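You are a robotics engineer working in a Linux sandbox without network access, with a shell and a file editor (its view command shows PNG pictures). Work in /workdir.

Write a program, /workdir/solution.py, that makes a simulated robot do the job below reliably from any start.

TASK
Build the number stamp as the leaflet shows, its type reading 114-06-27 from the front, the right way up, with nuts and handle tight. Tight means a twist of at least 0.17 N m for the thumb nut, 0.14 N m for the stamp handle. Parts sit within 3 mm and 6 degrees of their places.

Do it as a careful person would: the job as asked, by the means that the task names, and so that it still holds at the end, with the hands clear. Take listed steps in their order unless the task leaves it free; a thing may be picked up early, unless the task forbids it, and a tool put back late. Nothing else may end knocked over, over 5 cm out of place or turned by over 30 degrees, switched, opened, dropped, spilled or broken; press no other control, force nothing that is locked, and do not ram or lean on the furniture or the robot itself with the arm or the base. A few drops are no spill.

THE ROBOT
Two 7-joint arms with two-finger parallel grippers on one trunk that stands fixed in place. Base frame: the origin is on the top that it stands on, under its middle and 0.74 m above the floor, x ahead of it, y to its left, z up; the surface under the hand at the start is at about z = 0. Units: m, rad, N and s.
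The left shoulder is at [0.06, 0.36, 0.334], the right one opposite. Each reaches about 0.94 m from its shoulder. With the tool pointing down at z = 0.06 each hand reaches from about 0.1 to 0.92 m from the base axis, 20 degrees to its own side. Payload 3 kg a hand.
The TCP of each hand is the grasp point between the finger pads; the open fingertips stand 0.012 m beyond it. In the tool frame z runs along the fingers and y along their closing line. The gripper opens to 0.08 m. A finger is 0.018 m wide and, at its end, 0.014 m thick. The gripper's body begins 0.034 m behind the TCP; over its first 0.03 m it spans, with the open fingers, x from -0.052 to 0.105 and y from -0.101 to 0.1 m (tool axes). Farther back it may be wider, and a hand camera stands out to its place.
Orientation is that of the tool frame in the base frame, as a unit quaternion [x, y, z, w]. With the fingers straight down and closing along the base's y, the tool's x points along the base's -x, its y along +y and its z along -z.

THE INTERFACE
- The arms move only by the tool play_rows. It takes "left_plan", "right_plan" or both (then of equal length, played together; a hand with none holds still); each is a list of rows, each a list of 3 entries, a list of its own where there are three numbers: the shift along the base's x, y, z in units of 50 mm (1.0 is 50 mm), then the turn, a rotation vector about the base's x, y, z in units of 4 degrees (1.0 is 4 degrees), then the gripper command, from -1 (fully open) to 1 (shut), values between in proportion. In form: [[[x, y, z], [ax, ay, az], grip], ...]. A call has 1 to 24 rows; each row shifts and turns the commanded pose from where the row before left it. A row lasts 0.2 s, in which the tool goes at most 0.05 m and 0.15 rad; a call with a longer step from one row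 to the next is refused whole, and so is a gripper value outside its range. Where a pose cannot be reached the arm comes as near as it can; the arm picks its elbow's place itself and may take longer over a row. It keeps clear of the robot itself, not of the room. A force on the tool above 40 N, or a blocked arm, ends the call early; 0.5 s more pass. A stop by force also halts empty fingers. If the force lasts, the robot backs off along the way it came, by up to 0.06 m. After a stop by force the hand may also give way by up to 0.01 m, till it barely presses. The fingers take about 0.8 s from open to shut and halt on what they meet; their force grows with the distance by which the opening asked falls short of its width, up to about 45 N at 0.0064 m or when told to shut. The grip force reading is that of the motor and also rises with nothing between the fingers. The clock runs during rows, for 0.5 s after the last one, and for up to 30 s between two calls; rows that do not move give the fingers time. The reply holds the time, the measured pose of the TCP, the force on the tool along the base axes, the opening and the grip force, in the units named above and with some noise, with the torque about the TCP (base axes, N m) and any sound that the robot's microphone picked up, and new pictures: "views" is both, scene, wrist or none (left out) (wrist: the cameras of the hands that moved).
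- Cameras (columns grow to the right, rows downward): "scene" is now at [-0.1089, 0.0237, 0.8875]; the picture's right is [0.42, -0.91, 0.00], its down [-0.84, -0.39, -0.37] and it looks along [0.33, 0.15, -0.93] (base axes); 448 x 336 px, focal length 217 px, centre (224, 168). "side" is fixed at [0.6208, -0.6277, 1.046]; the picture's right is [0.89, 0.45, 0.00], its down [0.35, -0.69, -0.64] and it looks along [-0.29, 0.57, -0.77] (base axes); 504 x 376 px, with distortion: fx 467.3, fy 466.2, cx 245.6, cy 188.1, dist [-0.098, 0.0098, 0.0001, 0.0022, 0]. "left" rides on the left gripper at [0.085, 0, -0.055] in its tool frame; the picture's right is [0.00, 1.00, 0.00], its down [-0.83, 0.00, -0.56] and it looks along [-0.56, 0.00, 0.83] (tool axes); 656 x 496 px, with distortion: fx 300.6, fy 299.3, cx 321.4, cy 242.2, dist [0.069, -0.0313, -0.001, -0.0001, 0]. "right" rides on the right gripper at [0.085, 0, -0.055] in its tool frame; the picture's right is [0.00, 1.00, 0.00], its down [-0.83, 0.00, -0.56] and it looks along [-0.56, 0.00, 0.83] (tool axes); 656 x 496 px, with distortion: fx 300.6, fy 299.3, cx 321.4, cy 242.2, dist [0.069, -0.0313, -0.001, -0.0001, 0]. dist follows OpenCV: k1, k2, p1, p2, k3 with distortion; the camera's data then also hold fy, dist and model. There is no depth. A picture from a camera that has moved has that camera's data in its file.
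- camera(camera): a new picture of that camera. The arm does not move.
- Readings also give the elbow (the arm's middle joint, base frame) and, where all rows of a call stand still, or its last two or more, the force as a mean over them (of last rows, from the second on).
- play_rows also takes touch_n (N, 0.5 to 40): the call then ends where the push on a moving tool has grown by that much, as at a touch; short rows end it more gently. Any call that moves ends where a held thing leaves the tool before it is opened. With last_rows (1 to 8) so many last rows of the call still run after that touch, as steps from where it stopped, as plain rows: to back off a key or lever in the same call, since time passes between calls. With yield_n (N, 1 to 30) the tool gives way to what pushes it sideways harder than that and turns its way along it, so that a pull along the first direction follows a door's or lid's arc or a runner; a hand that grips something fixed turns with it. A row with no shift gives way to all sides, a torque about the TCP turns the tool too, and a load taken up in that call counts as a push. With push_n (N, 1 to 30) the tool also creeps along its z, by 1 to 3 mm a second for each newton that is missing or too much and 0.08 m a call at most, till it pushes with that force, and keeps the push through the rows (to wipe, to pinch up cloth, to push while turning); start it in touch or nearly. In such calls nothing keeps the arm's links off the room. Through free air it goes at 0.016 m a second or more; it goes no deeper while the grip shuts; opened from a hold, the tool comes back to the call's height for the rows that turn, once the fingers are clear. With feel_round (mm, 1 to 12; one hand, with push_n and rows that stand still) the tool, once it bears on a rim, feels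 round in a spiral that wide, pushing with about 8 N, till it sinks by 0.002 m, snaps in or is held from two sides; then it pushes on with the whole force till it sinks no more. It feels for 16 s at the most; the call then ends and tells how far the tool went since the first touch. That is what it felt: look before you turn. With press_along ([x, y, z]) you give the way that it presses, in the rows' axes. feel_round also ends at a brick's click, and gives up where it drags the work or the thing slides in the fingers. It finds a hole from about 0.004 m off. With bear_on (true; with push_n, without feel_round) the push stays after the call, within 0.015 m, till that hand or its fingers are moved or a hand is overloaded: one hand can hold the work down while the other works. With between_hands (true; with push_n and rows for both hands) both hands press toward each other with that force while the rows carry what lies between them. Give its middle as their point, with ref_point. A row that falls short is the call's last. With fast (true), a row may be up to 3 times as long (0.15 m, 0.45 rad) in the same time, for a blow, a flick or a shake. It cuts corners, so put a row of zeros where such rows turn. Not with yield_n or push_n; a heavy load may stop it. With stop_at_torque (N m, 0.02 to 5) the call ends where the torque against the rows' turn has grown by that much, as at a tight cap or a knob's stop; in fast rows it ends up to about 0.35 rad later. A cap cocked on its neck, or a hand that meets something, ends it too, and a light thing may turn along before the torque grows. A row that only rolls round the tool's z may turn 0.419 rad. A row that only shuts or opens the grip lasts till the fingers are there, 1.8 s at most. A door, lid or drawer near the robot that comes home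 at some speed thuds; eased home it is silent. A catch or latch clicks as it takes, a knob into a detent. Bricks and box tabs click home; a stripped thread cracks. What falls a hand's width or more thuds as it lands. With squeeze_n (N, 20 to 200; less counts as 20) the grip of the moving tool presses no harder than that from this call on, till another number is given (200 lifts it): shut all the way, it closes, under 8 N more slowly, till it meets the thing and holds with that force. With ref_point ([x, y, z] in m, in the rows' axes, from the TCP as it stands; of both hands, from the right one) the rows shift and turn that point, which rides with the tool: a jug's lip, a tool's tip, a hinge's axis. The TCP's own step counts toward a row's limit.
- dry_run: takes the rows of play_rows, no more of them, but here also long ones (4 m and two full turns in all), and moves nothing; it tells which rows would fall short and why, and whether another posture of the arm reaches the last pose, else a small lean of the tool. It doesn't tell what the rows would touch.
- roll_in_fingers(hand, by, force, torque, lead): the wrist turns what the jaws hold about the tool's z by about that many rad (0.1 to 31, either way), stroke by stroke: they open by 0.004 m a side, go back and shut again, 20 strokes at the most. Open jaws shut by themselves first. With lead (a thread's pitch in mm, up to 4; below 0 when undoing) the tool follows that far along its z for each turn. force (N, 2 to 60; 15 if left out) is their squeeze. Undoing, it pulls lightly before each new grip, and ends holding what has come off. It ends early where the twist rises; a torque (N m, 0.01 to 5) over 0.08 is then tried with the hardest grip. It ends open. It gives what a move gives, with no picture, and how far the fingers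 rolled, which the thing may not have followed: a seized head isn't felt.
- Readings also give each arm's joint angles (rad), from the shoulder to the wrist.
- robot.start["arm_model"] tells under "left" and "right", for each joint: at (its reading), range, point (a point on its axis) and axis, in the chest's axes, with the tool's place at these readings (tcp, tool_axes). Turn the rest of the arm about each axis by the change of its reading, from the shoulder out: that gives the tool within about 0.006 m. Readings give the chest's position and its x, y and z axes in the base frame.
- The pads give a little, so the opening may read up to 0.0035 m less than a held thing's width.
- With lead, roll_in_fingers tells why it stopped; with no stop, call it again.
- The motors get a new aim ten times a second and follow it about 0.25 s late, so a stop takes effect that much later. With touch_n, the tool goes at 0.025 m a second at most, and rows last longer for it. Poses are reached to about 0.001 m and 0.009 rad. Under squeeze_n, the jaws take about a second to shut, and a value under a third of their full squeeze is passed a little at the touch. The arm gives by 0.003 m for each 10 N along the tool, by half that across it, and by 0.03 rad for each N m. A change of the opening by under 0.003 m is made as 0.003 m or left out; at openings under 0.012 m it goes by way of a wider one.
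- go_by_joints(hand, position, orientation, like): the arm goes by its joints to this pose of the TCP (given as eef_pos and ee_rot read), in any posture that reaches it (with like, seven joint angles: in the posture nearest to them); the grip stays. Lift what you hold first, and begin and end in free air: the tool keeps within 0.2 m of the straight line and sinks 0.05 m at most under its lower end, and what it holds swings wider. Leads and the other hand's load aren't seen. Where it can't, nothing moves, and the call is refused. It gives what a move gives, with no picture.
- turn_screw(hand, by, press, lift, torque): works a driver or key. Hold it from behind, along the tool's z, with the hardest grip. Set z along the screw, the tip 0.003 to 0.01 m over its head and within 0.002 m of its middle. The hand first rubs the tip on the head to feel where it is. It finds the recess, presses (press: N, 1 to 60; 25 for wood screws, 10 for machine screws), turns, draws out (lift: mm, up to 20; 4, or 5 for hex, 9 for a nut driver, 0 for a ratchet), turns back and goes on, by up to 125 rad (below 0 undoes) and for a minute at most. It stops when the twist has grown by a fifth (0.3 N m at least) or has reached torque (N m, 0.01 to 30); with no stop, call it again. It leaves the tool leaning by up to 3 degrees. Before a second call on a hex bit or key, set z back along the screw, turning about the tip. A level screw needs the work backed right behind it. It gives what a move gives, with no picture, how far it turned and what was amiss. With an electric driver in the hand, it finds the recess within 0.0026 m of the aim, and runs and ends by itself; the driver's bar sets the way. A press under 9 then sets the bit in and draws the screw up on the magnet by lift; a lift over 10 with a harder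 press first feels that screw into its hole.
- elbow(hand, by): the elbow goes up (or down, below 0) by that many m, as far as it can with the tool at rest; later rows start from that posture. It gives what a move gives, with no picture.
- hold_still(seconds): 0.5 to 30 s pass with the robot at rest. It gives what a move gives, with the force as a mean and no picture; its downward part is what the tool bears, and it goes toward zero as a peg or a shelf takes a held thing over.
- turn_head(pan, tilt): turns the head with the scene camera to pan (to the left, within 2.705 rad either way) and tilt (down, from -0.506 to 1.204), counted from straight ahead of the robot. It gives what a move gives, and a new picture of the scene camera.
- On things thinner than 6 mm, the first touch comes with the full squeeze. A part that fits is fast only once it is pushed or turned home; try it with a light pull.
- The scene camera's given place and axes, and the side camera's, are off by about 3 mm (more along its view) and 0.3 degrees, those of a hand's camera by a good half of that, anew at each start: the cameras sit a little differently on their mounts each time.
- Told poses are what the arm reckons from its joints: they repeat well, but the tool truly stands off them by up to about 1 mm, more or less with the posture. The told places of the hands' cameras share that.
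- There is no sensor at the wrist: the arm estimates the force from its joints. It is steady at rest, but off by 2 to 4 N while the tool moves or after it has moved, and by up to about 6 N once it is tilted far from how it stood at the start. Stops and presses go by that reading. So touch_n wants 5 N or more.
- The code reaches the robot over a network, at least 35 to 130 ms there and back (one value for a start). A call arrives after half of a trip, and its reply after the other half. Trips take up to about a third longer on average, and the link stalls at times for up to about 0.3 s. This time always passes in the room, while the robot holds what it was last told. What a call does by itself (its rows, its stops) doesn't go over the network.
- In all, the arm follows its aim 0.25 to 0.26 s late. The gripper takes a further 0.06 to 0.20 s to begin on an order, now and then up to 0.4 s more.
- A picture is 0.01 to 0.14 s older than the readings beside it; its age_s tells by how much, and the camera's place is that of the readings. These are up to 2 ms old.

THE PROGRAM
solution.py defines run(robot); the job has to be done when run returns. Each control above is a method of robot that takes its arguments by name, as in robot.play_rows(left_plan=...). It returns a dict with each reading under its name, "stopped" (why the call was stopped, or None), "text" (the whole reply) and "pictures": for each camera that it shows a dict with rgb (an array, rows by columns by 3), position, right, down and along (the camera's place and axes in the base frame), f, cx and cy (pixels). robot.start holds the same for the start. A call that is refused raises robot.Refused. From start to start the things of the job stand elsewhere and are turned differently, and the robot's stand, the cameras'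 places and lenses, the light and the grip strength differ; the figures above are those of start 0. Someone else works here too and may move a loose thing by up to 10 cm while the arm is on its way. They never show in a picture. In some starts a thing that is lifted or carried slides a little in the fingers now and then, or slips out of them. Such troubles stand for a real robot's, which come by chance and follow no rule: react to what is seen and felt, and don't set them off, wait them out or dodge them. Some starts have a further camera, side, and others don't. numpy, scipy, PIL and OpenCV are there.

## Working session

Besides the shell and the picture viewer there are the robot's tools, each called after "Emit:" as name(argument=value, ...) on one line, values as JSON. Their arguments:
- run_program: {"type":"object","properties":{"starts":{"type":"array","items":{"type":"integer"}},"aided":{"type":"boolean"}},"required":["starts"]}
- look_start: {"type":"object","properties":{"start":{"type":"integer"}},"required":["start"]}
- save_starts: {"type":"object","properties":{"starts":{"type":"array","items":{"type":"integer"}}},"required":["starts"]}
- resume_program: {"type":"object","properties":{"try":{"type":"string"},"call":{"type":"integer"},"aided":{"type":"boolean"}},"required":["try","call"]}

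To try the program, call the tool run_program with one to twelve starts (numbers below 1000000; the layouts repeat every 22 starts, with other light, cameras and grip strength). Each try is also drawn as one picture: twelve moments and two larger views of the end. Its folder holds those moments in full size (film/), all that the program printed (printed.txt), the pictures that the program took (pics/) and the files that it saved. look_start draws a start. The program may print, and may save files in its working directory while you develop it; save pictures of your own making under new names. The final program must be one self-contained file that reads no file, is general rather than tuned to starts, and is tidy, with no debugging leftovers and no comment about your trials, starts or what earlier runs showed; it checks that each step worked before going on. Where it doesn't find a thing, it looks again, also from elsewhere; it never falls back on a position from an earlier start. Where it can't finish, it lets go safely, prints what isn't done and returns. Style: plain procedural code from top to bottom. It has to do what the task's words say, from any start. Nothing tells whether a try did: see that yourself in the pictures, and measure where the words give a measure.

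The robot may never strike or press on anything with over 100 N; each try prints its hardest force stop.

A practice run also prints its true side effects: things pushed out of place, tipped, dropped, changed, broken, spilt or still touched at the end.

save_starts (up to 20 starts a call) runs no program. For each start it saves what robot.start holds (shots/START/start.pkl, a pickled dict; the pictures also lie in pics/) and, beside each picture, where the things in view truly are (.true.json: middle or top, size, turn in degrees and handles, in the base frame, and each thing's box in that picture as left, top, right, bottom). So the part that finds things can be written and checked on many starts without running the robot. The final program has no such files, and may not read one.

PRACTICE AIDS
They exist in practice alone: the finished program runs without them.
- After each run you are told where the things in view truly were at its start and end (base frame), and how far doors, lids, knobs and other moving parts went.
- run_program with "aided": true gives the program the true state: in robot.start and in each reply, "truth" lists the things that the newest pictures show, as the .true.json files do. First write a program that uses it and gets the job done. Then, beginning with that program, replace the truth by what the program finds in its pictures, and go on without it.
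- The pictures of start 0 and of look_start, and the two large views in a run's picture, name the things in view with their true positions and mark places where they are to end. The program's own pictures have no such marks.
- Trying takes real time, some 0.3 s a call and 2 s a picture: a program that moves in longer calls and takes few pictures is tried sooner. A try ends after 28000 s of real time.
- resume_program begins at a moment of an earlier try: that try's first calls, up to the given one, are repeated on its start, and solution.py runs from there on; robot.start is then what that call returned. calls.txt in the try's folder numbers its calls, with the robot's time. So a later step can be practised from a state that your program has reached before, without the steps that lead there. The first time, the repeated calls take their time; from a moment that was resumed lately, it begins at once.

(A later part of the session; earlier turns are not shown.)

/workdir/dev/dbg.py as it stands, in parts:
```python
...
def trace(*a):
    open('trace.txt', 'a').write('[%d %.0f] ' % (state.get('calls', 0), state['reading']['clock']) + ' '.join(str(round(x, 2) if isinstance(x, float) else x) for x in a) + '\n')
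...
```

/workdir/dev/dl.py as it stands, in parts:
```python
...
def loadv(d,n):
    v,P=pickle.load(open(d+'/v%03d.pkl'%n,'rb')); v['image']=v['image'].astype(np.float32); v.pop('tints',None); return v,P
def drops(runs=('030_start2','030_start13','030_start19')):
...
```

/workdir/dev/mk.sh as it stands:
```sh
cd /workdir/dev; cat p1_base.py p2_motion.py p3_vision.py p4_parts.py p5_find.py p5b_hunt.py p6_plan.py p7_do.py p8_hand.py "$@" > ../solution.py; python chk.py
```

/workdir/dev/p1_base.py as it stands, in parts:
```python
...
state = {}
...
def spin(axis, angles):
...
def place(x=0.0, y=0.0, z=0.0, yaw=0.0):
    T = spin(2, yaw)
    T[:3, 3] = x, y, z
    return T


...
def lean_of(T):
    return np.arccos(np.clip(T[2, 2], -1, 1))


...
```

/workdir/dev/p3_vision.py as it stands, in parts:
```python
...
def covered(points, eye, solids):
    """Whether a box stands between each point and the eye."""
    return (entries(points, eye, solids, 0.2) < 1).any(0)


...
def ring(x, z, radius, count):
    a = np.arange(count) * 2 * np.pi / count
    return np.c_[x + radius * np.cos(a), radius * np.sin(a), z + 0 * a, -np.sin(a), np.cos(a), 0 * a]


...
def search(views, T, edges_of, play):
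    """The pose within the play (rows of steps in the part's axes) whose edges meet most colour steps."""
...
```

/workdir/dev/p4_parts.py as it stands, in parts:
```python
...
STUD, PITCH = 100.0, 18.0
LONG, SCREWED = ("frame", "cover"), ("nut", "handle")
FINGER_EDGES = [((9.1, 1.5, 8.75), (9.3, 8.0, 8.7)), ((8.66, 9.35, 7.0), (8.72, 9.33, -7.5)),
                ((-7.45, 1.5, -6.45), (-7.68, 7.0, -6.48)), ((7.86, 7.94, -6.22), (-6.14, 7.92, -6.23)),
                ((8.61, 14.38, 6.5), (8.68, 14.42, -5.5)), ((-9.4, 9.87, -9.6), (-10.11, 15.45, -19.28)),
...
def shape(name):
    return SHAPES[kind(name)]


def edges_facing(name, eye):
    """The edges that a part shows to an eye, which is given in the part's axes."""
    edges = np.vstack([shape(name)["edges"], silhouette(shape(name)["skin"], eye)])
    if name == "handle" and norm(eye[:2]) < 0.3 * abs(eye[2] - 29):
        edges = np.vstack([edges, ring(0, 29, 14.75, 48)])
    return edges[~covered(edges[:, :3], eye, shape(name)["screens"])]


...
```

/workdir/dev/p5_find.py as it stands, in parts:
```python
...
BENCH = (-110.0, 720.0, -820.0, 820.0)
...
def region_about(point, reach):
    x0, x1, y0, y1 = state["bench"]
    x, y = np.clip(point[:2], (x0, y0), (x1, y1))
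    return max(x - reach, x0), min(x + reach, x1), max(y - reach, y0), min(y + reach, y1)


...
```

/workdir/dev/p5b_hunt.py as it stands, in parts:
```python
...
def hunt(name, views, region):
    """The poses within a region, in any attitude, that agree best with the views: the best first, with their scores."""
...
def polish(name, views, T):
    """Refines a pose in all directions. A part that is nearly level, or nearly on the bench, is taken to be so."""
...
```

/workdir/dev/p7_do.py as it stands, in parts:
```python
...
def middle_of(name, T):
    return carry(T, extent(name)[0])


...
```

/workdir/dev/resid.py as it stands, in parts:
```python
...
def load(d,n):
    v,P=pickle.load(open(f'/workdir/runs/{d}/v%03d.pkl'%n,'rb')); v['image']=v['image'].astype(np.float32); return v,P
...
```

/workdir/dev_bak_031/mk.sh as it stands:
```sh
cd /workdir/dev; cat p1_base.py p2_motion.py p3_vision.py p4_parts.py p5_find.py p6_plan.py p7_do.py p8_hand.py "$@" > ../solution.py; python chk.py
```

```bash
cd /workdir/dev && cat p5_find.py p5b_hunt.py; cat final.py dbg.py t58.py
```

```text
# ---------------------------------------------------------------- finding things

BENCH = (-110.0, 720.0, -820.0, 820.0)
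LOOKS = {  # height of the face that shows; its colour and spread; its patch; the plain patch round it; the play
    "leaflet": (8, (0.45, 0.25, 0.14), (0.3, 0.08, 0.08), (-205, 205, -94, -70), (-225, 225, -120, -70), (12, 12, 0, 0, 0, 0.05)),
    "jig": (14, (-0.4, 0.25, 0.26), (0.4, 0.1, 0.1), (-128, 128, -33, 33), (-140, 140, -45, 45), (7, 7, 0, 0, 0, 0.05)),
    "rack": (16, (0.0, 0.48, -0.07), (0.5, 0.13, 0.15), (-88, 88, -78, 78), (-102, 102, -92, 92), (8, 8, 0, 0, 0, 0.07)),
    "frame": (12, (0.05, 0.44, -0.6), (0.9, 0.25, 0.3), (-113, 113, -15, 15), (-124, 124, -26, 26), (8, 7, 0, 0, 0, 0.05)),
    "rest": (8, (0.2, 0.4, -0.03), (0.4, 0.13, 0.13), (-66, 66, -23, 23), (-78, 78, -33, 33), (8, 6, 0, 0, 0, 0.07)),
    "handle": (30, (-0.2, 1.05, 0.16), (0.7, 0.35, 0.2), (-10, 10, -10, 10), (-22, 22, -22, 22), (8, 8, 0, 0, 0, 0)),
    "cover": (8, (0.14, 0.07, 0.14), (0.25, 0.07, 0.05), (-112, 112, -13, 13), (-124, 124, -27, 27), (12, 7, 0, 0, 0, 0.06)),
    "nut": (15, (0.4, 0.24, 0.2), (0.45, 0.08, 0.08), (-9, 9, -9, 9), (-17, 17, -17, 17), (5, 5, 0, 0, 0, 0)),
    "type": (41, (0.55, 0.28, 0.14), (0.35, 0.1, 0.09), (-5, 5, -8, 8), (-11, 11, -14, 14), (3, 3, 0, 0, 0, 0.2)),
}
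LIES_ON = {"cover": ("jig", "rest", "nut", "frame", "rack"), "rest": ("cover",), "jig": ("frame", "cover"), "frame": ("jig",),
           "type": ("jig", "frame", "rack")}
POCKETS = [place(x, y, 5) for y in (-56, 0, 56) for x in (-69, -23, 23, 69)]
STROKES = {  # the middle lines of the signs on the labels
    "-": [(-3.2, 0), (3.2, 0)],
    "0": [(0, 6.7), (2.3, 5.5), (3, 1.4), (2.3, -2.7), (0, -3.8), (-2.3, -2.7), (-3, 1.4), (-2.3, 5.5), (0, 6.7)],
    "1": [(-3, 4.5), (0.3, 6.7), (0.3, -3.7), (-3.2, -3.7), (3.4, -3.7)],
    "2": [(-3, 4.5), (-1.6, 6.4), (1.2, 6.5), (2.9, 4.8), (2.4, 2.5), (-2.2, -1.7), (-3.2, -3.7), (3.3, -3.7)],
    "3": [(-3, 4.8), (-1.5, 6.5), (1.3, 6.5), (2.8, 4.8), (2, 2.5), (-0.5, 1.6), (2.4, 0.6), (3.1, -1.7), (1.5, -3.7),
          (-1.5, -3.7), (-3.2, -1.9)],
    "4": [(2, -3.9), (2, 6.6), (1.2, 6.6), (-3.7, -1.3), (3.8, -1.3)],
    "5": [(2.8, 6.5), (-2.4, 6.5), (-2.7, 1.9), (0.5, 2.7), (2.8, 1.3), (3.1, -1.4), (1.3, -3.7), (-1.5, -3.7), (-3.1, -2.2)],
    "6": [(2.8, 5.2), (1, 6.7), (-1.6, 6), (-3, 2.5), (-2.7, -2), (0, -3.8), (2.6, -2.6), (3, 0.3), (1, 2.5), (-2.8, 1)],
    "7": [(-3.3, 6.5), (3.2, 6.5), (0.3, 1.5), (-1, -3.8)],
    "8": [(0, 1.7), (2.3, 2.8), (2.7, 5.2), (0, 6.8), (-2.7, 5.2), (-2.3, 2.8), (2.6, 0.4), (3, -2.2), (0, -3.9), (-3, -2.2),
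          (-2.6, 0.4), (0, 1.7)],
    "9": [(-2.8, -2.4), (-1, -3.9), (1.6, -3.2), (3, 0.3), (2.7, 4.8), (0, 6.6), (-2.6, 5.4), (-3, 2.5), (-1, 0.3), (2.8, 1.8)],
}


def tints(view):
    """Each pixel's brightness, redness and blueness, counted from the green of the bench."""
    if "tints" not in view:
        image = view["image"]
        red, green, blue = np.moveaxis(image, 2, 0)
        bench = image[(green > 1.12 * red) & (green > 1.1 * blue) & (view["free"] > 0)]
        bench = np.median(bench, axis=0) if len(bench) > 2000 else np.array([92, 120, 94])
        red, green, blue = np.moveaxis(np.log((image + 8) / (bench + 8)), 2, 0)
        view["tints"] = np.stack([(red + green + blue) / 3, red - green, blue - green], 2).astype(np.float32)
    return view["tints"]


def likeness(views, points, name):
    """How much each point has a part's colour, as a mean over the views that see it."""
    colour, spread = LOOKS[kind(name)][1:3]
    total, count = np.zeros(points.shape[:-1]), np.zeros(points.shape[:-1])
    for view in views:
        pixels = project(view, points)
        seen = is_free(view, pixels)
        total += seen * np.exp(-0.5 * (((sample(tints(view), pixels) - colour) / spread) ** 2).sum(-1))
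        count += seen
    return total / np.maximum(count, 1)


def open_ground(name, corner, cell, size):
    """A map of the cells that belong neither to the robot nor to a thing that the part can't lie on."""
    ground = np.ones(size, np.uint8)
    for ball in [MAST[0], *foot_balls("left"), *foot_balls("right")]:
        cv2.circle(ground, np.int32((ball[:2] - corner)[::-1] / cell), int((ball[3] + 10) / cell), 0, -1)
    for other, P in state["places"].items():
        if other != name and kind(other) not in LIES_ON.get(kind(name), ()):
            solids = boxes((-230, 230, -96, 300, 0, 1)) if other == "leaflet" else shape(other)["solids"]
            for outline_points in corners(P @ solids):
                cv2.fillConvexPoly(ground, cv2.convexHull(np.int32(np.rint((outline_points[:, 1::-1] - corner[::-1]) / cell))), 0)
    return cv2.erode(ground, np.ones((3, 3), np.uint8))


def patches(name, views, region, count, height=None):
    """The level poses within a region at which a part's colour fills its outline best, with their scores."""
    z, _, _, inner, outer, _ = LOOKS[kind(name)]
    cell = 3.0 if inner[1] > 50 else 1.5
    x, y = np.meshgrid(np.arange(*region[:2], cell), np.arange(*region[2:], cell), indexing="ij")
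    alike = likeness(views, np.stack([x, y, 0 * x + (height or z)], 2), name).astype(np.float32)
    alike *= open_ground(name, np.array(region[::2]), cell, x.shape)
    half = int(np.hypot(outer[0], outer[2]) / cell) + 1
    u, v = np.mgrid[-half:half + 1, -half:half + 1] * cell
    yaws = {"nut": [0], "handle": [0], "type": np.radians(np.arange(-180, 0, 15))}.get(kind(name), np.radians(np.arange(-180, 0, 4)))
    scores = []
    for yaw in yaws:
        a, b = u * np.cos(yaw) + v * np.sin(yaw), v * np.cos(yaw) - u * np.sin(yaw)
        within, about = ((a >= x0) & (a <= x1) & (b >= y0) & (b <= y1) for x0, x1, y0, y1 in (inner, outer))
        if name == "rest":
            within &= (np.abs(a) > 54) | (np.abs(b) < 5)
        kernel = within / within.sum() - (about & ~within) / (about & ~within).sum()
        scores.append(cv2.filter2D(alike, -1, kernel, borderType=cv2.BORDER_CONSTANT))
    best, turn = np.max(scores, axis=0), np.argmax(scores, axis=0)
    found = []
    while len(found) < count and best.max() > 0.1:
        i = np.unravel_index(best.argmax(), best.shape)
        found.append((float(best[i]), place(x[i], y[i], 0, yaws[turn[i]])))
        best[np.hypot(x - x[i], y - y[i]) < max(15, inner[1] / 4)] = -1
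    return found


def bench_region(views):
    """The limits in x and y of the green top that the robot stands on."""
    xs, ys = np.arange(*BENCH[:2], 10), np.arange(*BENCH[2:], 10)
    x, y = np.meshgrid(xs, ys, indexing="ij")
    green = np.zeros(x.shape, bool)
    for view in views:
        pixels = project(view, np.stack([x, y, 0 * x], 2))
        green |= is_free(view, pixels) & (np.abs(sample(tints(view), pixels)[..., 1:]).max(2) < 0.1)
    rows, columns = xs[green.mean(1) > 0.2], ys[green.mean(0) > 0.3]
    return (rows[0], rows[-1], columns[0], columns[-1]) if len(rows) and len(columns) else BENCH


def region_about(point, reach):
    x0, x1, y0, y1 = state["bench"]
    x, y = np.clip(point[:2], (x0, y0), (x1, y1))
    return max(x - reach, x0), min(x + reach, x1), max(y - reach, y0), min(y + reach, y1)


def tab_shows(views, T):
    """How red the place is where the frame's tab would be if the frame had this pose."""
    return likeness(views, carry(T, [[(x, -y, 5) for x in (-5, 0, 5) for y in (20, 23, 26)]]), "handle").mean()


def tab_in_front(views, T):
    """The frame's pose, turned end for end if its tab shows at the back."""
    return max(T, T @ spin(2, np.pi), key=lambda P: tab_shows(views, P))


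def settle(name, views, T):
    """Fits a part from a rough level pose, trying the ways in which it may lie."""
    wide = np.array(LOOKS[kind(name)][5])
    if name == "cover":
        T, _ = fit(name, views, raised(T, 4), wide, (3, 3, 6, 0, 0.05, 0.02))
        tries = [(place(*T[:2, 3], z, yaw_of(T)) @ spin(0, roll)) for z, roll in
                 ((0, 0), (12, 0), (7, 0.3), (7, -0.3), (10, 0.6), (10, -0.6))]
        fits = [fit(name, views, P, (6, 4, 0, 0, 0.06, 0.015), (3, 3, 3, 0.1, 0.03, 0.02)) for P in tries]
        T, met = max(fits, key=lambda found: found[1] - 0.08 * abs(found[0][2, 1]))
        level = place(*T[:2, 3], 12 * (T[2, 3] > 7), yaw_of(T))
        flat, flat_met = fit(name, views, level, (3, 2, 0, 0, 0, 0.01), (2, 2, 0, 0, 0, 0.01))
        return (flat, flat_met) if flat_met > met - 0.12 else (T, met)
    return fit(name, views, tab_in_front(views, T) if name == "frame" else T, wide, wide / 2)


def find(name, views, region):
    """The best fitting pose of a part within a region, or None."""
    spots = patches(name, views, region, {"nut": 12, "handle": 4, "rest": 6}.get(kind(name), 3))
    fits = [(*settle(name, views, T), score) for score, T in spots]
    T, met, score = max(fits, key=lambda found: found[1] + found[2], default=(None, 0, 0))
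    trace("find", name, [(f[0][:3, 3].round(), round(f[1], 2), round(f[2], 2)) for f in fits])
    return T if met > 0.45 else None


def ink(picture):
    """A picture's lightness and its redness, in which yellow and wood have no share."""
    return np.stack([picture[..., 1], picture @ np.float32([1, -2, 1])], 2)


def sign_picture(sign, blur):
    """How a sign shows on its label, at four pixels to the mm. Digits have a red bar under them."""
    picture = np.ones((69, 45, 3), np.float32)
    cv2.polylines(picture, [np.int32(np.rint(np.array(STROKES[sign]) * [4, -4] + [22, 34]))], False, (0.2, 0.2, 0.2), 8)
    if sign != "-":
        picture[58:65, 2:43] = 0.8, 0.35, 0.35
    return ink(cv2.GaussianBlur(picture, (0, 0), blur)[2:-2, 2:-2])


def read_label(views, T, play=1.25):
    """The sign on the type at a pose, how well it matches, and the pose in which it stands the right way up."""
    x, y = np.meshgrid(np.arange(-5 - play, 5.1 + play, 0.25), np.arange(8 + play, -8.1 - play, -0.25))
    points = carry(T, np.stack([x, y, 0 * x + 36], 2))
    scores = {(sign, turn): [] for sign in STROKES for turn in (0, 2)}
    seen = [(cv2.contourArea(np.float32(pixels[[0, 0, -1, -1], [0, -1, -1, 0]])), view, pixels)
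            for view in views for pixels in [project(view, points)] if is_free(view, pixels).all()]
    for area, view, pixels in sorted(seen, key=lambda sight: -sight[0])[:3]:
        label = ink(sample(view["image"], pixels, cv2.INTER_CUBIC))
        for (sign, turn), matches in scores.items():
            picture = sign_picture(sign, 1 + 60 / np.sqrt(area + 20))
            matches.append(cv2.matchTemplate(np.rot90(label, turn).copy(), picture, cv2.TM_CCOEFF_NORMED).max())
    sign, turn = max(scores, key=lambda key: sum(scores[key]))
    return sign, np.mean(scores[sign, turn] or [0]), T @ spin(2, (sign != "-") * turn * np.pi / 2)


# ---------------------------------------------------------------- finding a part that may lie in any way

COLOURS = {  # tints, their spread, the weight of a patch that has them and of one that lacks them
    "beech": ((0.1, 0.44, -0.13), (0.8, 0.1, 0.12), 1, 0.6), "oak": ((0.0, 0.5, -0.07), (0.7, 0.11, 0.13), 1, 0.6),
    "red": ((-0.4, 1.1, 0.14), (0.9, 0.33, 0.2), 3, 1), "yellow": ((0, 0.47, -0.7), (1, 0.22, 0.3), 1, 0.2),
    "grey": ((0.35, 0.26, 0.16), (0.5, 0.08, 0.08), 1.5, 0.25), "slate": ((-0.4, 0.22, 0.24), (0.35, 0.1, 0.1), 1, 0.2),
    "clear": ((0.14, 0.07, 0.14), (0.25, 0.07, 0.05), 1, 0.1),
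}
SIDES = np.array([spin(0, k * np.pi / 2) for k in range(4)] + [spin(1, np.pi / 2), spin(1, -np.pi / 2)])
BEARINGS = np.array([spin(2, 2.4 * k) @ spin(1, np.arccos(1 - (k + 0.5) / 150)) for k in range(300)])
FOOT_PLATES = np.concatenate([place(x, y) @ drums((0, 90, 0, 30)) for hand in OTHER for x, y, _, _ in foot_balls(hand)])
KNURL = np.vstack([line((x, y, 5), (x, y, 14), 2) for x, y in ring(0, 0, 11.3, 24)[:, :2]])
FACE_POINTS, EDGE_POINTS = 56, 32
ROUNDS = (  # the pictures' blur, the poses kept, the poses tried near each of those, and how far from it
    (2.5, 400, 20, 4), (2.5, 200, 20, 3), (2, 120, 30, 2), (1.5, 80, 30, 1.5), (1, 60, 30, 1), (1, 50, 30, 0.6), (1, 50, 1, 0))


def extent(name):
    """A part's middle and its half sizes."""
    points = corners(shape(name)["solids"]).reshape(-1, 3)
    return (points.max(0) + points.min(0)) / 2, np.ptp(points, axis=0) / 2


@functools.cache
def aspects(name):
    """What a part shows toward each bearing: points on its faces, on its edges and just along those; colours; area."""
    middle, half = extent(name)
    hues = np.concatenate([[k] * len(solids) for k, solids in enumerate(shape(name)["paint"].values())])
    scatter = np.random.default_rng(0).uniform(-1, 1, (2500, 3)) * [1, 1, 0] * norm(half)
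    found = []
    for bearing in BEARINGS:
        eye, aims = middle + 250 * bearing[:3, 2], middle + carry(bearing, scatter)
        shares = entries(eye[None], aims, shape(name)["screens"])
        hits = np.flatnonzero(shares.min(0) < np.inf)
        picked = np.resize(hits, FACE_POINTS)
        faces = eye + shares.min(0)[picked, None] * (aims[picked] - eye)
        edges = edges_facing(name, eye)
        if name == "nut":
            edges = np.vstack([edges, KNURL[KNURL[:, :2] @ bearing[:2, 2] > 6.5]])
        edges = edges[np.linspace(0, len(edges) - 1, EDGE_POINTS).astype(int)]
        points = np.vstack([faces, edges[:, :3], edges[:, :3] + edges[:, 3:]]) - middle
        found.append((points, hues[shares.argmin(0)[picked]], len(hits)))
    points, hues, areas = map(np.array, zip(*found))
    return points, hues, areas / areas.mean()


def aspect(name, poses, ways):
    """What a part shows, with its middle at each of these poses, toward a direction in the base's axes."""
    points, hues, areas = aspects(kind(name))
    k = ((ways[..., None, :] @ poses[:, :3, :3])[:, 0] @ BEARINGS[:, :3, 2].T).argmax(1)
    return points[k] @ np.swapaxes(poses[:, :3, :3], 1, 2) + poses[:, None, :3, 3], hues[k], areas[k]


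def alike(view, colour):
    tint, spread = COLOURS[colour][:2]
    return np.exp(-0.5 * (((tints(view) - tint) / spread) ** 2).sum(-1))


def shadow(view, solids):
    """A mask of the pixels in which these boxes show, with a margin."""
    mask = np.zeros(view["free"].shape, np.uint8)
    for points in corners(solids):
        pixels = project(view, np.linspace(points, points[:, None], 5).reshape(-1, 3))
        if pixels.max() > -9000:
            cv2.fillConvexPoly(mask, cv2.convexHull(np.int32(np.rint(pixels[pixels.max(1) > -9000]))), 1)
    return cv2.dilate(mask, np.ones((7, 7), np.uint8))


def evidence(name, view):
    """Pictures of what speaks for each of a part's colours beyond the things known, and of how the edges run."""
    known = shadow(view, FOOT_PLATES)
    for other, P in state["places"].items():
        if other == "leaflet" or kind(other) == "type":
            known = np.maximum(known, shadow(view, P @ shape(other)["solids"]))
            continue
        for colour, solids in shape(other)["paint"].items():
            known = np.maximum(known, shadow(view, P @ solids) * alike(view, colour) ** 0.25)
    maps = []
    for colour in shape(name)["paint"]:
        match, (gain, loss) = alike(view, colour), COLOURS[colour][2:]
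        maps.append(gain * match * (1 - known) - loss * (1 - match) ** 3)
    dx, dy = (cv2.Sobel(2 * np.sqrt(view["image"] + 10), -1, *order) for order in ((1, 0), (0, 1)))
    run = ((dy - 1j * dx) ** 2).sum(2)
    run /= np.abs(run) + 12
    return np.float32(np.stack([*maps, run.real, run.imag], 2) * view["free"][..., None])


def height_map(region):
    """Gives the function that tells how high the known things reach at points within a region."""
    corner = np.array(region[2::-2]) - 150
    top = np.zeros((int(region[1] - region[0]) + 300, int(region[3] - region[2]) + 300), np.uint8)
    solids = np.concatenate([boxes()] + [P @ shape(other)["solids"] for other, P in state["places"].items()])
    for points in sorted(corners(solids), key=lambda points: points[:, 2].max()):
        cv2.fillConvexPoly(top, cv2.convexHull(np.int32(np.rint(points[:, 1::-1] - corner))), min(points[:, 2].max(), 250))
    return lambda points: sample(top, points[..., 1::-1] - corner, cv2.INTER_NEAREST)


def agreement(name, views, maps, poses, top):
    """How well each pose of a part's middle agrees with the views' colours and edges, and rests on something."""
    under = aspect(name, poses, np.array([0.0, 0, -1]))[0][:, :-EDGE_POINTS]
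    total = -0.08 * (np.clip(-under[..., 2].min(1) - 0.5, 0, 20) + np.clip((under[..., 2] - top(under)).min(1) - 1.5, 0, 5))
    if name == "cover":
        total -= 0.15 * np.clip(top(under) - under[..., 2] - 3, 0, 8).mean(1) + 0.5 * np.maximum(0.85 - poses[:, 2, 2], 0)
    for view, picture in zip(views, maps):
        points, hues, areas = aspect(name, poses, view["eye"][:3, 3] - poses[:, :3, 3])
        pixels, onward = np.split(project(view, points), [-EDGE_POINTS], 1)
        bare = (points[..., 2] + 2.5 > top(points))[:, :-EDGE_POINTS, None]
        faces, edges = np.split(sample(picture, pixels, cv2.INTER_NEAREST) * bare, [FACE_POINTS], 1)
        run = ((onward - pixels[:, FACE_POINTS:]) @ [1, 1j]) ** 2
        along = (edges[..., -2] * run.real + edges[..., -1] * run.imag) / (np.abs(run) + 0.05)
        total += (np.take_along_axis(faces, hues[..., None], 2).mean((1, 2)) * areas ** 0.5 + 2 * along.mean(1)) / len(views)
    return total


def proposals(name, views, maps, top, region, chance, count=16000):
    """Poses of a part's middle, turned by chance, that put one of its colours where the views show it."""
    spots = np.stack(np.mgrid[region[0]:region[1]:3, region[2]:region[3]:3, 3:40:7], 3)
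    spots = spots.reshape(len(spots), -1, 3).astype(float)
    spots[..., 2] += top(spots)
    votes, seen = 0, 1
    for view, picture in zip(views, maps):
        pixels = project(view, spots)
        votes, seen = votes + np.sqrt(np.maximum(sample(picture, pixels)[..., :-2], 0)), seen + is_free(view, pixels)
    odds = (votes / seen[..., None]).ravel() ** 6 + 1e-12
    spot, hue = np.divmod(chance.choice(len(odds), count, p=odds / odds.sum()), votes.shape[-1])
    poses = spin(2, chance.uniform(0, 2 * np.pi, count)) @ SIDES[chance.integers(0, {"cover": 1, "frame": 4}.get(name, 6), count)]
    poses[::3] = poses[::3] @ nudge(chance.normal(0, 0.5, (len(poses[::3]), 6)))
    points, hues, _ = aspect(name, poses, np.array([0.0, 0, 1]))
    anchors = points[np.arange(count), ((hues == hue[:, None]) + chance.uniform(0, 1, hues.shape)).argmax(1)]
    poses[:, :3, 3] += spots.reshape(-1, 3)[spot] - anchors
    return poses


def hunt(name, views, region):
    """The poses within a region, in any attitude, that agree best with the views: the best first, with their scores."""
    chance, (middle, half), top = np.random.default_rng(0), extent(name), height_map(region)
    sharp = [evidence(name, view) for view in views]
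    poses = proposals(name, views, [cv2.GaussianBlur(picture, (0, 0), 2) for picture in sharp], top, region, chance)[:, None]
    for blur, keep, brood, spread in ROUNDS:
        weights = np.float32([1] * len(shape(name)["paint"]) + [blur ** 0.7] * 2)
        maps = [cv2.GaussianBlur(picture, (0, 0), blur) * weights for picture in sharp]
        scores = agreement(name, views, maps, poses.reshape(-1, 4, 4), top).reshape(len(poses), -1)
        order = np.argsort(-scores.max(1))[:5 * keep]
        poses, scores = poses[order, scores[order].argmax(1)], scores[order].max(1)
        crowd = np.tril(norm(poses[:, None, :3, 3] - poses[:, :3, 3], axis=2) < 15, -1).sum(1)
        poses, scores = poses[crowd < keep / 3][:keep], scores[crowd < keep / 3][:keep]
        steps = chance.normal(0, spread, (len(poses), brood, 6)) * np.linspace(0, 1, brood)[:, None] ** 0.5
        poses = poses[:, None] @ nudge(steps * np.r_[np.maximum(half / 30, 1), 1.5 / np.sqrt(half @ half - half ** 2)])
    found = []
    for score, P in zip(scores, poses[:, 0]):
        if all((np.abs(carry(inv(T), P[:3, 3]) - middle) > np.maximum(1.6 * half, 24)).any() for _, T in found):
            found.append((float(score), P @ place(*-middle)))
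    return found


def polish(name, views, T):
    """Refines a pose in all directions. A part that is nearly level, or nearly on the bench, is taken to be so."""
    middle, half = extent(name)
    play = np.r_[2, 2, 2, 2 / np.sqrt(half @ half - half ** 2)]
    rolls, slides = spin(0, np.linspace(-0.4, 0.4, 5)), [place(x) for x in range(-24, 25, 4)]
    for steps, wide in [(rolls, (0, 5, 5, 0.1, 0, 0)), (slides, (0,) * 6)] * 2 * (name in LONG):
        T, _ = max((fit(name, views, P @ place(z=-7), wide, play, P) for P in T @ place(z=7) @ steps), key=lambda found: found[1])
        T = tab_in_front(views, T) if name == "frame" else T
    T, _ = fit(name, views, T, (0,) * 6, play, T @ place(*middle))
    excess = (lean_of(T) + np.pi / 4) % (np.pi / 2) - np.pi / 4
    if abs(excess) < 0.25 and (kind(name) == "nut" or norm(T[2, :2] * half[:2]) < 2.2):
        axis = np.cross(T[:3, 2] + 1e-9, [0, 0, 1])
        T = T @ place(*middle) @ nudge(np.r_[0, 0, 0, excess * axis @ T[:3, :3] / norm(axis)]) @ place(*-middle)
    gap = lowest(T @ shape(name)["screens"])
    return fit(name, views, raised(T, -gap * (gap < 3)), (0,) * 6, (2, 2, 0, 0, 0, play[3:].min()), place(*carry(T, middle)))
"""Builds the plain program from the dev files: drops the debugging lines."""
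import re, subprocess, sys
files='p1_base p2_motion p3_vision p4_parts p5_find p5b_hunt p6_plan p7_do p8_hand p9_job'.split()
src=''.join(open(f'/workdir/dev/{f}.py').read() for f in files)
drop=re.compile(r'\s*(trace|tell|st|checkpoint|held_truth|begin)\(|.* and trace\(')
out='\n'.join(l for l in src.split('\n') if not drop.match(l))
out=out.replace('state["mount"][hand], met = camera_mount(views)','state["mount"][hand], _ = camera_mount(views)')
compile(out,'s','exec')
open('/workdir/solution.py','w').write(out)
subprocess.run(['python','/workdir/dev/chk.py','u'])


import pickle, time, os
np.set_printoptions(precision=2, suppress=True, linewidth=250)
def trace(*a):
    open('trace.txt', 'a').write('[%d %.0f] ' % (state.get('calls', 0), state['reading']['clock']) + ' '.join(str(round(x, 2) if isinstance(x, float) else x) for x in a) + '\n')
class Counted:
    def __init__(s, r): s.r = r; s.Refused = r.Refused; s.start = r.start
    def __getattr__(s, n):
        def f(**k):
            out = getattr(s.r, n)(**k)
            state['calls'] = state.get('calls', 0) + 1
            if out.get('truth'): state['truth'] = out['truth']
            if out.get('stopped'): trace('STOP', n, out['stopped'])
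            return out
        return f
_look = look
def look(hand):
    v = _look(hand); state['n'] = state.get('n', 0) + 1; v['n'] = state['n']
    pickle.dump(({**v, 'image': np.clip(v['image'] + .5, 0, 255).astype(np.uint8), 'truth': state.get('truth')}, dict(state['places'])), open('v%03d.pkl' % state['n'], 'wb'))
    return v
_fit = fit
def fit(name, views, T, *a, **k):
    U, met = _fit(name, views, T, *a, **k)
    if state.get('logfits'):
        d = difference(T, U); trace('  fit', name, [v.get('n') for v in views], 'at', U[:3, 3], 'moved', d[0], np.degrees(d[1]), 'met', float(met))
        pickle.dump((name, [v.get('n') for v in views], U), open('fits.pkl', 'ab'))
    return U, met
def checkpoint(tag):
    trace('CHECKPOINT', tag); pickle.dump({k: v for k, v in state.items() if k not in ('robot', 'reading')}, open(f'state_{tag}.pkl', 'wb'))
def begin(robot, file=None):
    state.update(robot=Counted(robot), reading=robot.start, places={}, held={}, missing={}, signs={}, calibrated=set(), grip={h: -1.0 for h in OTHER}, parked={h: None for h in OTHER}, mount={h: np.eye(4) for h in OTHER})
    state['taken'] = set(); state['built'] = {}; state['misses'] = []
    if file: state.update(pickle.load(open(file, 'rb')))
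def force(hand): return np.array(state['reading'][hand + '_contact_force'])
def tell(tag, hand):
    r = state['reading']; trace(tag, tool_pose(hand)[:3, 3], 'F', force(hand), 'M', r[hand + '_moment'], 'open', opening(hand), 'grip', r[hand + '_grasp_force'], '|', ' / '.join(l for l in r['text'].split('\n') if not l.startswith(('left_', 'right_', 'chest', 'head', 'clock', 'truth')))[:420])

MIDDLE = {'type': (0, 0, 18), 'nut': (0, 0, 7.5), 'handle': (0, 0, 18), 'cover': (0, 0, 7.5), 'frame': (0, -7, 23)}
def truth_of(name, T):
    c = carry(T, MIDDLE[kind(name)]); ts = [t for t in state.get('truth') or [] if kind(name) in t['name']]
    return min(ts, key=lambda t: norm(np.array(t['centre']) * 1000 - c), default=None), c
def held_truth(hand, view, met):
    name, in_hand = state['held'][hand]; T = view['tool'] @ in_hand; t, c = truth_of(name, T)
    if t:
        e = (np.array(t['centre']) * 1000 - c) @ view['tool'][:3, :3]
        if np.abs(e).max() > 1.3 or t['tilt'] > 2 or met < 0.45 or state.get('verbose'): trace('HELD', view.get('n'), name, 'true-believed', e.round(1), 'true in tool', carry(inv(view['tool']), np.array(t['centre']) * 1000).round(1), 'tilt', t['tilt'], 'believed', round(np.degrees(lean_of(T)), 1), 'met', float(met))
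def st(tag, hand, name, goal):
    t, c = truth_of(name, goal); r = state['reading']; t = t or dict(centre='', yaw='', tilt='')
    trace(tag, (tool_pose(hand)[:3, 3] - goal[:3, 3]).round(1), 'lean %.1f' % np.degrees(lean_of(tool_pose(hand) @ DOWN)), 'Fz', force(hand)[2], 'Mz', r[hand + '_moment'][2], 'op %.1f' % opening(hand), 'g', r[hand + '_grasp_force'], '|', t['centre'], t['yaw'], t['tilt'], [l for l in r['text'].split('\n') if 'sound' in l or 'short' in l or 'reach' in l or 'heard' in l])
def true_near(name, T):
    t, c = truth_of(name, T)
    return t and ((np.array(t['centre']) * 1000).round(), t['tilt'])
_travel, _rise = travel, rise
def let_slip(hand):
    """practice only: opens the fingers on the way, to try the recovery"""
    name, in_hand = state['held'][hand]; rng = state['rng']; g = 1 - (opening(hand) + 8) / 40; v = list(rng.normal(0, 0.15, 2)) + [0.1]
    w = list(rng.normal(0, 0.5, 3)); state['slips'].remove(name if name in state['slips'] else kind(name)); state['held'].pop(hand)
    state['missing'][name] = tool_pose(hand) @ in_hand; trace('LOST (let slip)', name, state['missing'][name][:3, 3])
    call('play_rows', **{hand + '_plan': [[v, w, 1]] * 2 + [[v, w, g]] * 3}); state['grip'][hand] = g; stand(hand, 6)
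def travel(hand, goal):
    if hand in state['held'] and (state['held'][hand][0] in state.get('slips', ()) or kind(state['held'][hand][0]) in state.get('slips', ())) and state['rng'].uniform() < state.get('p', 0.7):
        route = free_route(hand, goal, []); u = state['rng'].uniform(-0.3, 1.2)
        if route is not None:
            if u > 1: _travel(hand, goal)
            elif u > 0: swing(hand, joints(hand) + u * (route[0] - joints(hand)))
            if hand in state['held']: let_slip(hand)
            return False
    return _travel(hand, goal)
from dl import *
import re
part=int(sys.argv[1]); C=[]
for d in sorted(glob.glob('/workdir/runs/03[1-9]*')+glob.glob('/workdir/runs/04*')):
    for l in open(d+'/trace.txt'):
        m=re.search(r'inspect cover (\[[^\]]*\]) \S+ \S+ \[([^\]]*)\]',l)
        if m and len(eval(m.group(1)))>2: C.append((d,eval(m.group(1)),np.array(m.group(2).split(),float)))
C=C[2:16]
for e in pickle.load(open('/tmp/drops.pkl','rb')):
    if e['name']=='cover': C.append((e['d'],e['ns'],e['c']))
for d,ns,p in C[part::2]:
    vs=[loadv(d,n)[0] for n in ns]; state['places']=loadv(d,ns[0])[1]; state['bench']=BENCH
    for sc,T in hunt('cover',vs,region_about(p,129))[:2]:
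        l0=np.degrees(lean_of(T)); T0=T; T,met=polish('cover',vs,T); print(d[-10:],ns[0],'score %.2f met %.2f'%(sc,met),middle_of('cover',T0).round(1),middle_of('cover',T).round(1),'lean %.0f %.0f'%(l0,np.degrees(lean_of(T))),'yaw %.1f'%np.degrees(yaw_of(T)),flush=True)
```

```bash
cd /workdir/dev && cat dl.py lib.py mk.sh | head -60; grep -n "cover" ../runs/045_start126/trace.txt | cut -c1-260 | head -30
```

```text
from lib import *
def loadv(d,n):
    v,P=pickle.load(open(d+'/v%03d.pkl'%n,'rb')); v['image']=v['image'].astype(np.float32); v.pop('tints',None); return v,P
def drops(runs=('030_start2','030_start13','030_start19')):
    out=[]
    for r in runs:
        d='/workdir/runs/'+r; f=open(d+'/drops.pkl','rb'); L=[]
        while True:
            try: L.append(pickle.load(f))
            except EOFError: break
        wide=L[-1][3]; taken=[]
        allt=[t for n in wide for t in loadv(d,n)[0]['truth']]
        for name,where,before,ns,bench in L[:-1]:
            ns=ns or wide; P=loadv(d,ns[0])[1]
            cand=[t for n in ns for t in loadv(d,n)[0]['truth'] if kind(name) in t['name'] and 'rack' not in t['name']]+[t for t in allt if kind(name) in t['name'] and 'rack' not in t['name']]
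            known=[carry(T,[0,0,18 if kind(k)=='type' else 7.5]) for k,T in P.items() if kind(k)==kind(name)]+taken
            cand=[t for t in cand if all(norm(np.array(t['centre'])*1000-c)>6 for c in known)]
            t=min(cand,key=lambda t:norm(np.array(t['centre'])[:2]*1000-before[:2,3])); c=np.array(t['centre'])*1000; taken.append(c)
            out.append(dict(d=d,name=name,where=where,before=before,ns=ns,bench=bench,t=t,c=c,wide=wide))
    return out
if __name__=='__main__':
    D=drops(); pickle.dump(D,open('/tmp/drops.pkl','wb')); ims=[]
    for i,e in enumerate(D):
        print(i,e['name'],e['where'],'moved %.0f'%norm(e['c'][:2]-e['before'][:2,3]),e['c'],e['t']['tilt'],len(e['ns']))
        vs=[loadv(e['d'],n)[0] for n in e['ns']]; v=max(vs,key=lambda v:is_free(v,project(v,e['c'][None]))[0]*1000-norm(v['eye'][:3,3]-e['c']))
        im=crop(v,[],45,2,at=e['c']).copy(); cv2.putText(im,str(i),(3,16),0,.55,(255,255,0),2); ims.append(im)
    sheet(ims,7)
import glob, pickle, json, os, time, sys
for _f in ['p1_base','p2_motion','p3_vision','p4_parts','p5_find','p5b_hunt','p6_plan','p7_do','p8_hand']:
    if os.path.exists(f'/workdir/dev/{_f}.py'): exec(compile(open(f'/workdir/dev/{_f}.py').read(), _f, 'exec'))
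np.set_printoptions(precision=2,suppress=True,linewidth=200)
def trace(*a): pass
def rundir(n): return sorted(glob.glob(f'/workdir/runs/008_start{n}')+glob.glob(f'/workdir/runs/009_start{n}')+glob.glob(f'/workdir/runs/010_start{n}'))[-1]
def pics(n,kind=''): return [pickle.load(open(f,'rb')) for f in sorted(glob.glob(rundir(n)+f'/snap_*{kind}*.pkl'))]
def mk(p): return make_view(p['hand'],p,p['tool'],p['opening'],p['q'])
def truth(n):
    out={}
    ts=[t for p in pics(n) for t in p['truth'] or []]
    for f in glob.glob(f'/workdir/shots/{n}/pics/*.true.json'): ts+=json.load(open(f))['things']
    for t in ts:
        c=np.array(t['centre'])*1000
        if not any(norm(c-np.array(u['centre'])*1000)<5 for u in out.get(t['name'],[])): out.setdefault(t['name'],[]).append(t)
    return out
state.update(mount={h:np.eye(4) for h in OTHER},places={},held={},missing={},signs={})
def calib(n):
    f=f'/tmp/mount{n}.pkl'
    if not os.path.exists(f):
        P=pics(n)[:11]; pickle.dump({P[i]['hand']:camera_mount([mk(p) for p in P[i:i+3]])[0] for i in (0,6)},open(f,'wb'))
    state['mount']=pickle.load(open(f,'rb'))
def true_pose(t,kind_):
    c=np.array(t['centre'])*1000; T=place(c[0],c[1],t['foot_top_z'][0]*1000,np.radians(t['yaw']))
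    return T@place(y=7) if kind_=='frame' else T
def overlay(v,items,scale=3):
    im=cv2.resize(np.clip(v['image'],0,255).astype(np.uint8),None,fx=scale,fy=scale,interpolation=cv2.INTER_CUBIC)
    for name,T in items:
        for u in project(v,carry(T,edges_in_sight(name)(v,T)[:,:3])): cv2.circle(im,(int((u[0]+.5)*scale),int((u[1]+.5)*scale)),1,(0,255,255),-1)
    return im
def crop(v,items,half=60,scale=3,at=None):
    im=np.pad(overlay(v,items,scale),((900,900),(900,900),(0,0))); u=(np.clip(project(v,items[0][1][:3,3]+[0,0,12] if at is None else at),0,[655,495])*scale).astype(int)+900; h=int(half*scale)
    return im[u[1]-h:u[1]+h,u[0]-h:u[0]+h][::-1,::-1]
10:[35 40] find cover [(array([344., -23.,   0.]), np.float32(0.8), 0.49), (array([341.,   8.,   0.]), np.float32(0.5), 0.42), (array([347., -55.,   0.]), np.float32(0.51), 0.41)]
98:[311 338] ===== cover None direct right 0.46 [ 1.  -0.  -0.   0.  -0.  -1.   0.   0.  -0.   0.  -1.  12.5] 46 46 [343.92 -23.34   0.  ]
101:[327 357] LOST cover 0.0 [200.3  48.3  94.5]
102:[334 368] hunt cover 0 [83, 84, 85] [(1.62, array([250.,  46.,  19.]))]
103:[342 389] inspect cover [86, 87, 88, 89] 1.69 0.47 [250.56  45.98  16.9 ] 6.76 0 TRUE None
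104:[342 389] ===== cover None relay 7->0 right 5.41 [-0.  -1.   0.   0.  -1.   0.   0.   0.  -0.   0.  -1.  20.8] 22 22 [251.19  46.59   9.45]
107:[361 441] hunt cover 0 [92, 93, 94] [(1.67, array([251.,  46.,  17.]))]
108:[369 461] inspect cover [95, 96, 97, 98] 1.7 0.45 [250.34  45.92  16.77] 7.29 1 TRUE None
109:[384 486] hunt cover 1 [99, 100, 101, 102, 103, 104, 105] [(1.22, array([251.,  46.,  15.]))]
110:[392 507] inspect cover [106, 107, 108, 109] 1.64 0.68 [250.4   45.99  16.86] 7.5 1 TRUE None
111:[392 507] ===== cover None relay 8->0 right 5.48 [ 0.5  -0.87 -0.    0.   -0.87 -0.5   0.    0.   -0.    0.   -1.   20.8 ] 22 22 [251.17  46.59   9.43]
115:[415 564] hunt cover 0 [112, 113, 114] [(1.64, array([251.,  47.,  17.]))]
116:[423 585] inspect cover [115, 116, 117, 118] 1.71 0.48 [250.52  45.94  16.76] 6.94 2 TRUE None
117:[438 610] hunt cover 1 [119, 120, 121, 122, 123, 124, 125] [(1.25, array([250.,  46.,  15.]))]
118:[446 632] inspect cover [126, 127, 128, 129] 1.66 0.58 [250.28  45.96  16.89] 7.57 2 TRUE None
119:[446 632] ===== cover None relay 8->0 right 5.49 [ 0.   1.  -0.   0.   1.  -0.  -0.   0.  -0.   0.  -1.  20.8] 22 22 [251.06  46.57   9.46]
123:[469 694] hunt cover 0 [132, 133, 134] [(1.61, array([250.,  47.,  17.]))]
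124:[477 714] inspect cover [135, 136, 137, 138] 1.71 0.46 [250.56  45.75  16.72] 6.96 3 TRUE None
125:[492 740] hunt cover 1 [139, 140, 141, 142, 143, 144, 145] [(1.24, array([250.,  46.,  15.]))]
126:[500 761] inspect cover [146, 147, 148, 149] 1.6 0.65 [250.38  45.94  17.  ] 7.87 3 TRUE None
127:[500 761] ===== cover None relay 8->0 right 5.54 [-0.5   0.87  0.    0.    0.87  0.5  -0.    0.   -0.    0.   -1.   20.8 ] 22 22 [251.2   46.56   9.57]
131:[523 826] hunt cover 0 [152, 153, 154] [(1.67, array([251.,  47.,  16.]))]
132:[531 846] inspect cover [155, 156, 157, 158] 1.68 0.5 [250.48  45.83  16.97] 7.33 4 TRUE None
133:[546 871] hunt cover 1 [159, 160, 161, 162, 163, 164, 165] [(1.25, array([251.,  46.,  15.]))]
134:[554 892] inspect cover [166, 167, 168, 169] 1.67 0.58 [250.42  46.08  16.87] 7.41 4 TRUE None
135:[559 907] hunt cover 2 [170, 171] [(0.74, array([250.,  47.,  17.])), (0.58, array([274.,  58.,  45.]))]
136:[567 930] inspect cover [172, 173, 174, 175] 1.68 0.64 [250.34  46.04  16.83] 7.52 4 TRUE None
137:[575 953] inspect cover [176, 177, 178, 179] 1.61 0.65 [250.43  45.54  16.39] 5.86 4 TRUE None
138:[575 953] ===== cover None relay 8->0 left 5.74 [-0.  -1.   0.   0.  -1.   0.   0.   0.  -0.   0.  -1.  20.8] 22 22 [251.11  46.65   9.39]
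141:[594 1006] hunt cover 0 [182, 183, 184] [(1.47, array([251.,  46.,  19.]))]
```

```bash
cd /workdir/dev && mkdir -p bak1 && cp p*.py bak1/ && python - <<'E'
import re
def sub(f,a,b):
    s=open(f).read(); assert s.count(a)==1,(f,a,s.count(a)); open(f,'w').write(s.replace(a,b))
sub('p4_parts.py','''    return edges[~covered(edges[:, :3], eye, shape(name)["screens"])]
''','''    edges = edges[~covered(edges[:, :3], eye, shape(name)["screens"])]
    if name == "cover" and eye[2] < 0:
        edges = np.vstack([edges, ring(0, 5.5, 6.4, 32), ring(-STUD, 0.5, 3.5, 16), ring(STUD, 0.5, 3.5, 16)])
    return edges
''')
sub('p4_parts.py','''LONG, SCREWED = ("frame", "cover"), ("nut", "handle")
''','''LONG, SCREWED = ("frame", "cover"), ("nut", "handle")
OVERTURNED = place(z=6) @ spin(0, np.pi)  # the cover's plate in the same place, with its stud on the other side
''')
sub('p5b_hunt.py','for k in range(4)] + [spin(1','for k in (0, 2, 1, 3)] + [spin(1')
sub('p5b_hunt.py','{"cover": 1, "frame": 4}','{"cover": 1, "frame": 4}')
E
cat > t69.py <<'E'
from dl import *
import re
part=int(sys.argv[1]); C=[]
for d in sorted(glob.glob('/workdir/runs/03[1-9]*')+glob.glob('/workdir/runs/04*')):
    L=[(d,eval(m.group(1)),np.array(m.group(2).split(),float)) for l in open(d+'/trace.txt') for m in [re.search(r'inspect cover (\[[^\]]*\]) \S+ \S+ \[([^\]]*)\]',l)] if m and len(eval(m.group(1)))>2]
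    C+=L[:5 if '126' in d else 2]
for e in pickle.load(open('/tmp/drops.pkl','rb')):
    if e['name']=='cover': C.append((e['d'],e['ns'],e['c']))
for d,ns,p in C[part::2]:
    vs=[loadv(d,n)[0] for n in ns]; state['places']=loadv(d,ns[0])[1]; state['bench']=BENCH
    for sc,T in hunt('cover',vs,region_about(p,129))[:1]:
        T,met=polish('cover',vs,T); U,m2=polish('cover',vs,T@OVERTURNED)
        print(d[-12:],ns[0],'score %.2f met %.2f flipped %.2f'%(sc,met,m2),middle_of('cover',T).round(1),middle_of('cover',U).round(1),'lean %.0f %.0f'%(np.degrees(lean_of(T)),np.degrees(lean_of(U))),flush=True)
E
export OMP_NUM_THREADS=1; (python t69.py 0 > /tmp/a0 & python t69.py 1 > /tmp/a1; wait); cat /tmp/a0 /tmp/a1 | sort
```

```text
038_start101 143 score 0.79 met 0.73 flipped 0.68 [ 245.3 -100.2   59.4] [ 245.3 -100.3   50.3] lean 0 180
038_start101 154 score 0.76 met 0.72 flipped 0.65 [ 245.3 -100.2   59.8] [ 245.3 -100.3   50.5] lean 0 180
038_start103 89 score 1.96 met 0.56 flipped 0.51 [369.5 -96.    7. ] [369.5 -96.1  -2. ] lean 0 180
038_start103 96 score 1.88 met 0.65 flipped 0.61 [369.7 -95.9   7. ] [369.8 -96.1  -2. ] lean 0 180
039_start113 105 score 1.63 met 0.80 flipped 0.76 [ 259.7 -260.3   16.8] [ 254.7 -261.5    9.3] lean 35 146
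039_start113 114 score 0.71 met 0.62 flipped 0.76 [ 254.4 -259.8   16.6] [ 261.3 -261.    15.5] lean 80 91
040_start113 126 score 1.67 met 0.81 flipped 0.76 [ 257.3 -261.4   15. ] [ 253.6 -262.1    6.8] lean 25 156
040_start113 141 score 1.78 met 0.68 flipped 0.60 [345.3 -89.    7. ] [345.3 -89.   -2. ] lean 0 180
044_start118 21 score 0.46 met 0.39 flipped 0.41 [197.7  45.9  22.7] [195.1  20.6  12.1] lean 29 180
044_start118 27 score 0.54 met 0.27 flipped 0.46 [194.9  -3.4  13.1] [196.2 -15.1   6.7] lean 0 163
045_start118 23 score 0.56 met 0.35 flipped 0.46 [194.9  -6.1  15. ] [196.6 -10.5   7.8] lean 0 164
045_start118 29 score 0.54 met 0.29 flipped 0.44 [430.1 241.   13. ] [429.4 242.    9.2] lean 27 162
045_start126 106 score 1.66 met 0.67 flipped 0.79 [250.4  46.   16.9] [251.4  46.7   8. ] lean 8 173
045_start126 115 score 1.68 met 0.48 flipped 0.75 [250.5  45.9  16.7] [251.5  46.7   8.2] lean 7 172
045_start126 126 score 1.66 met 0.58 flipped 0.72 [250.3  46.   16.9] [251.4  46.7   8. ] lean 8 172
045_start126 86 score 1.67 met 0.47 flipped 0.70 [250.6  46.   16.9] [251.5  46.8   8.5] lean 7 172
045_start126 95 score 1.79 met 0.45 flipped 0.64 [250.3  45.9  16.8] [251.4  46.7   8.1] lean 7 172
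s/033_start7 125 score 1.88 met 0.85 flipped 0.72 [ 347.3 -127.7    7. ] [ 347.3 -127.7   -2. ] lean 0 180
s/033_start9 96 score 1.83 met 0.70 flipped 0.69 [ 169.8 -154.5    7. ] [ 169.7 -154.4   -2. ] lean 0 180
```

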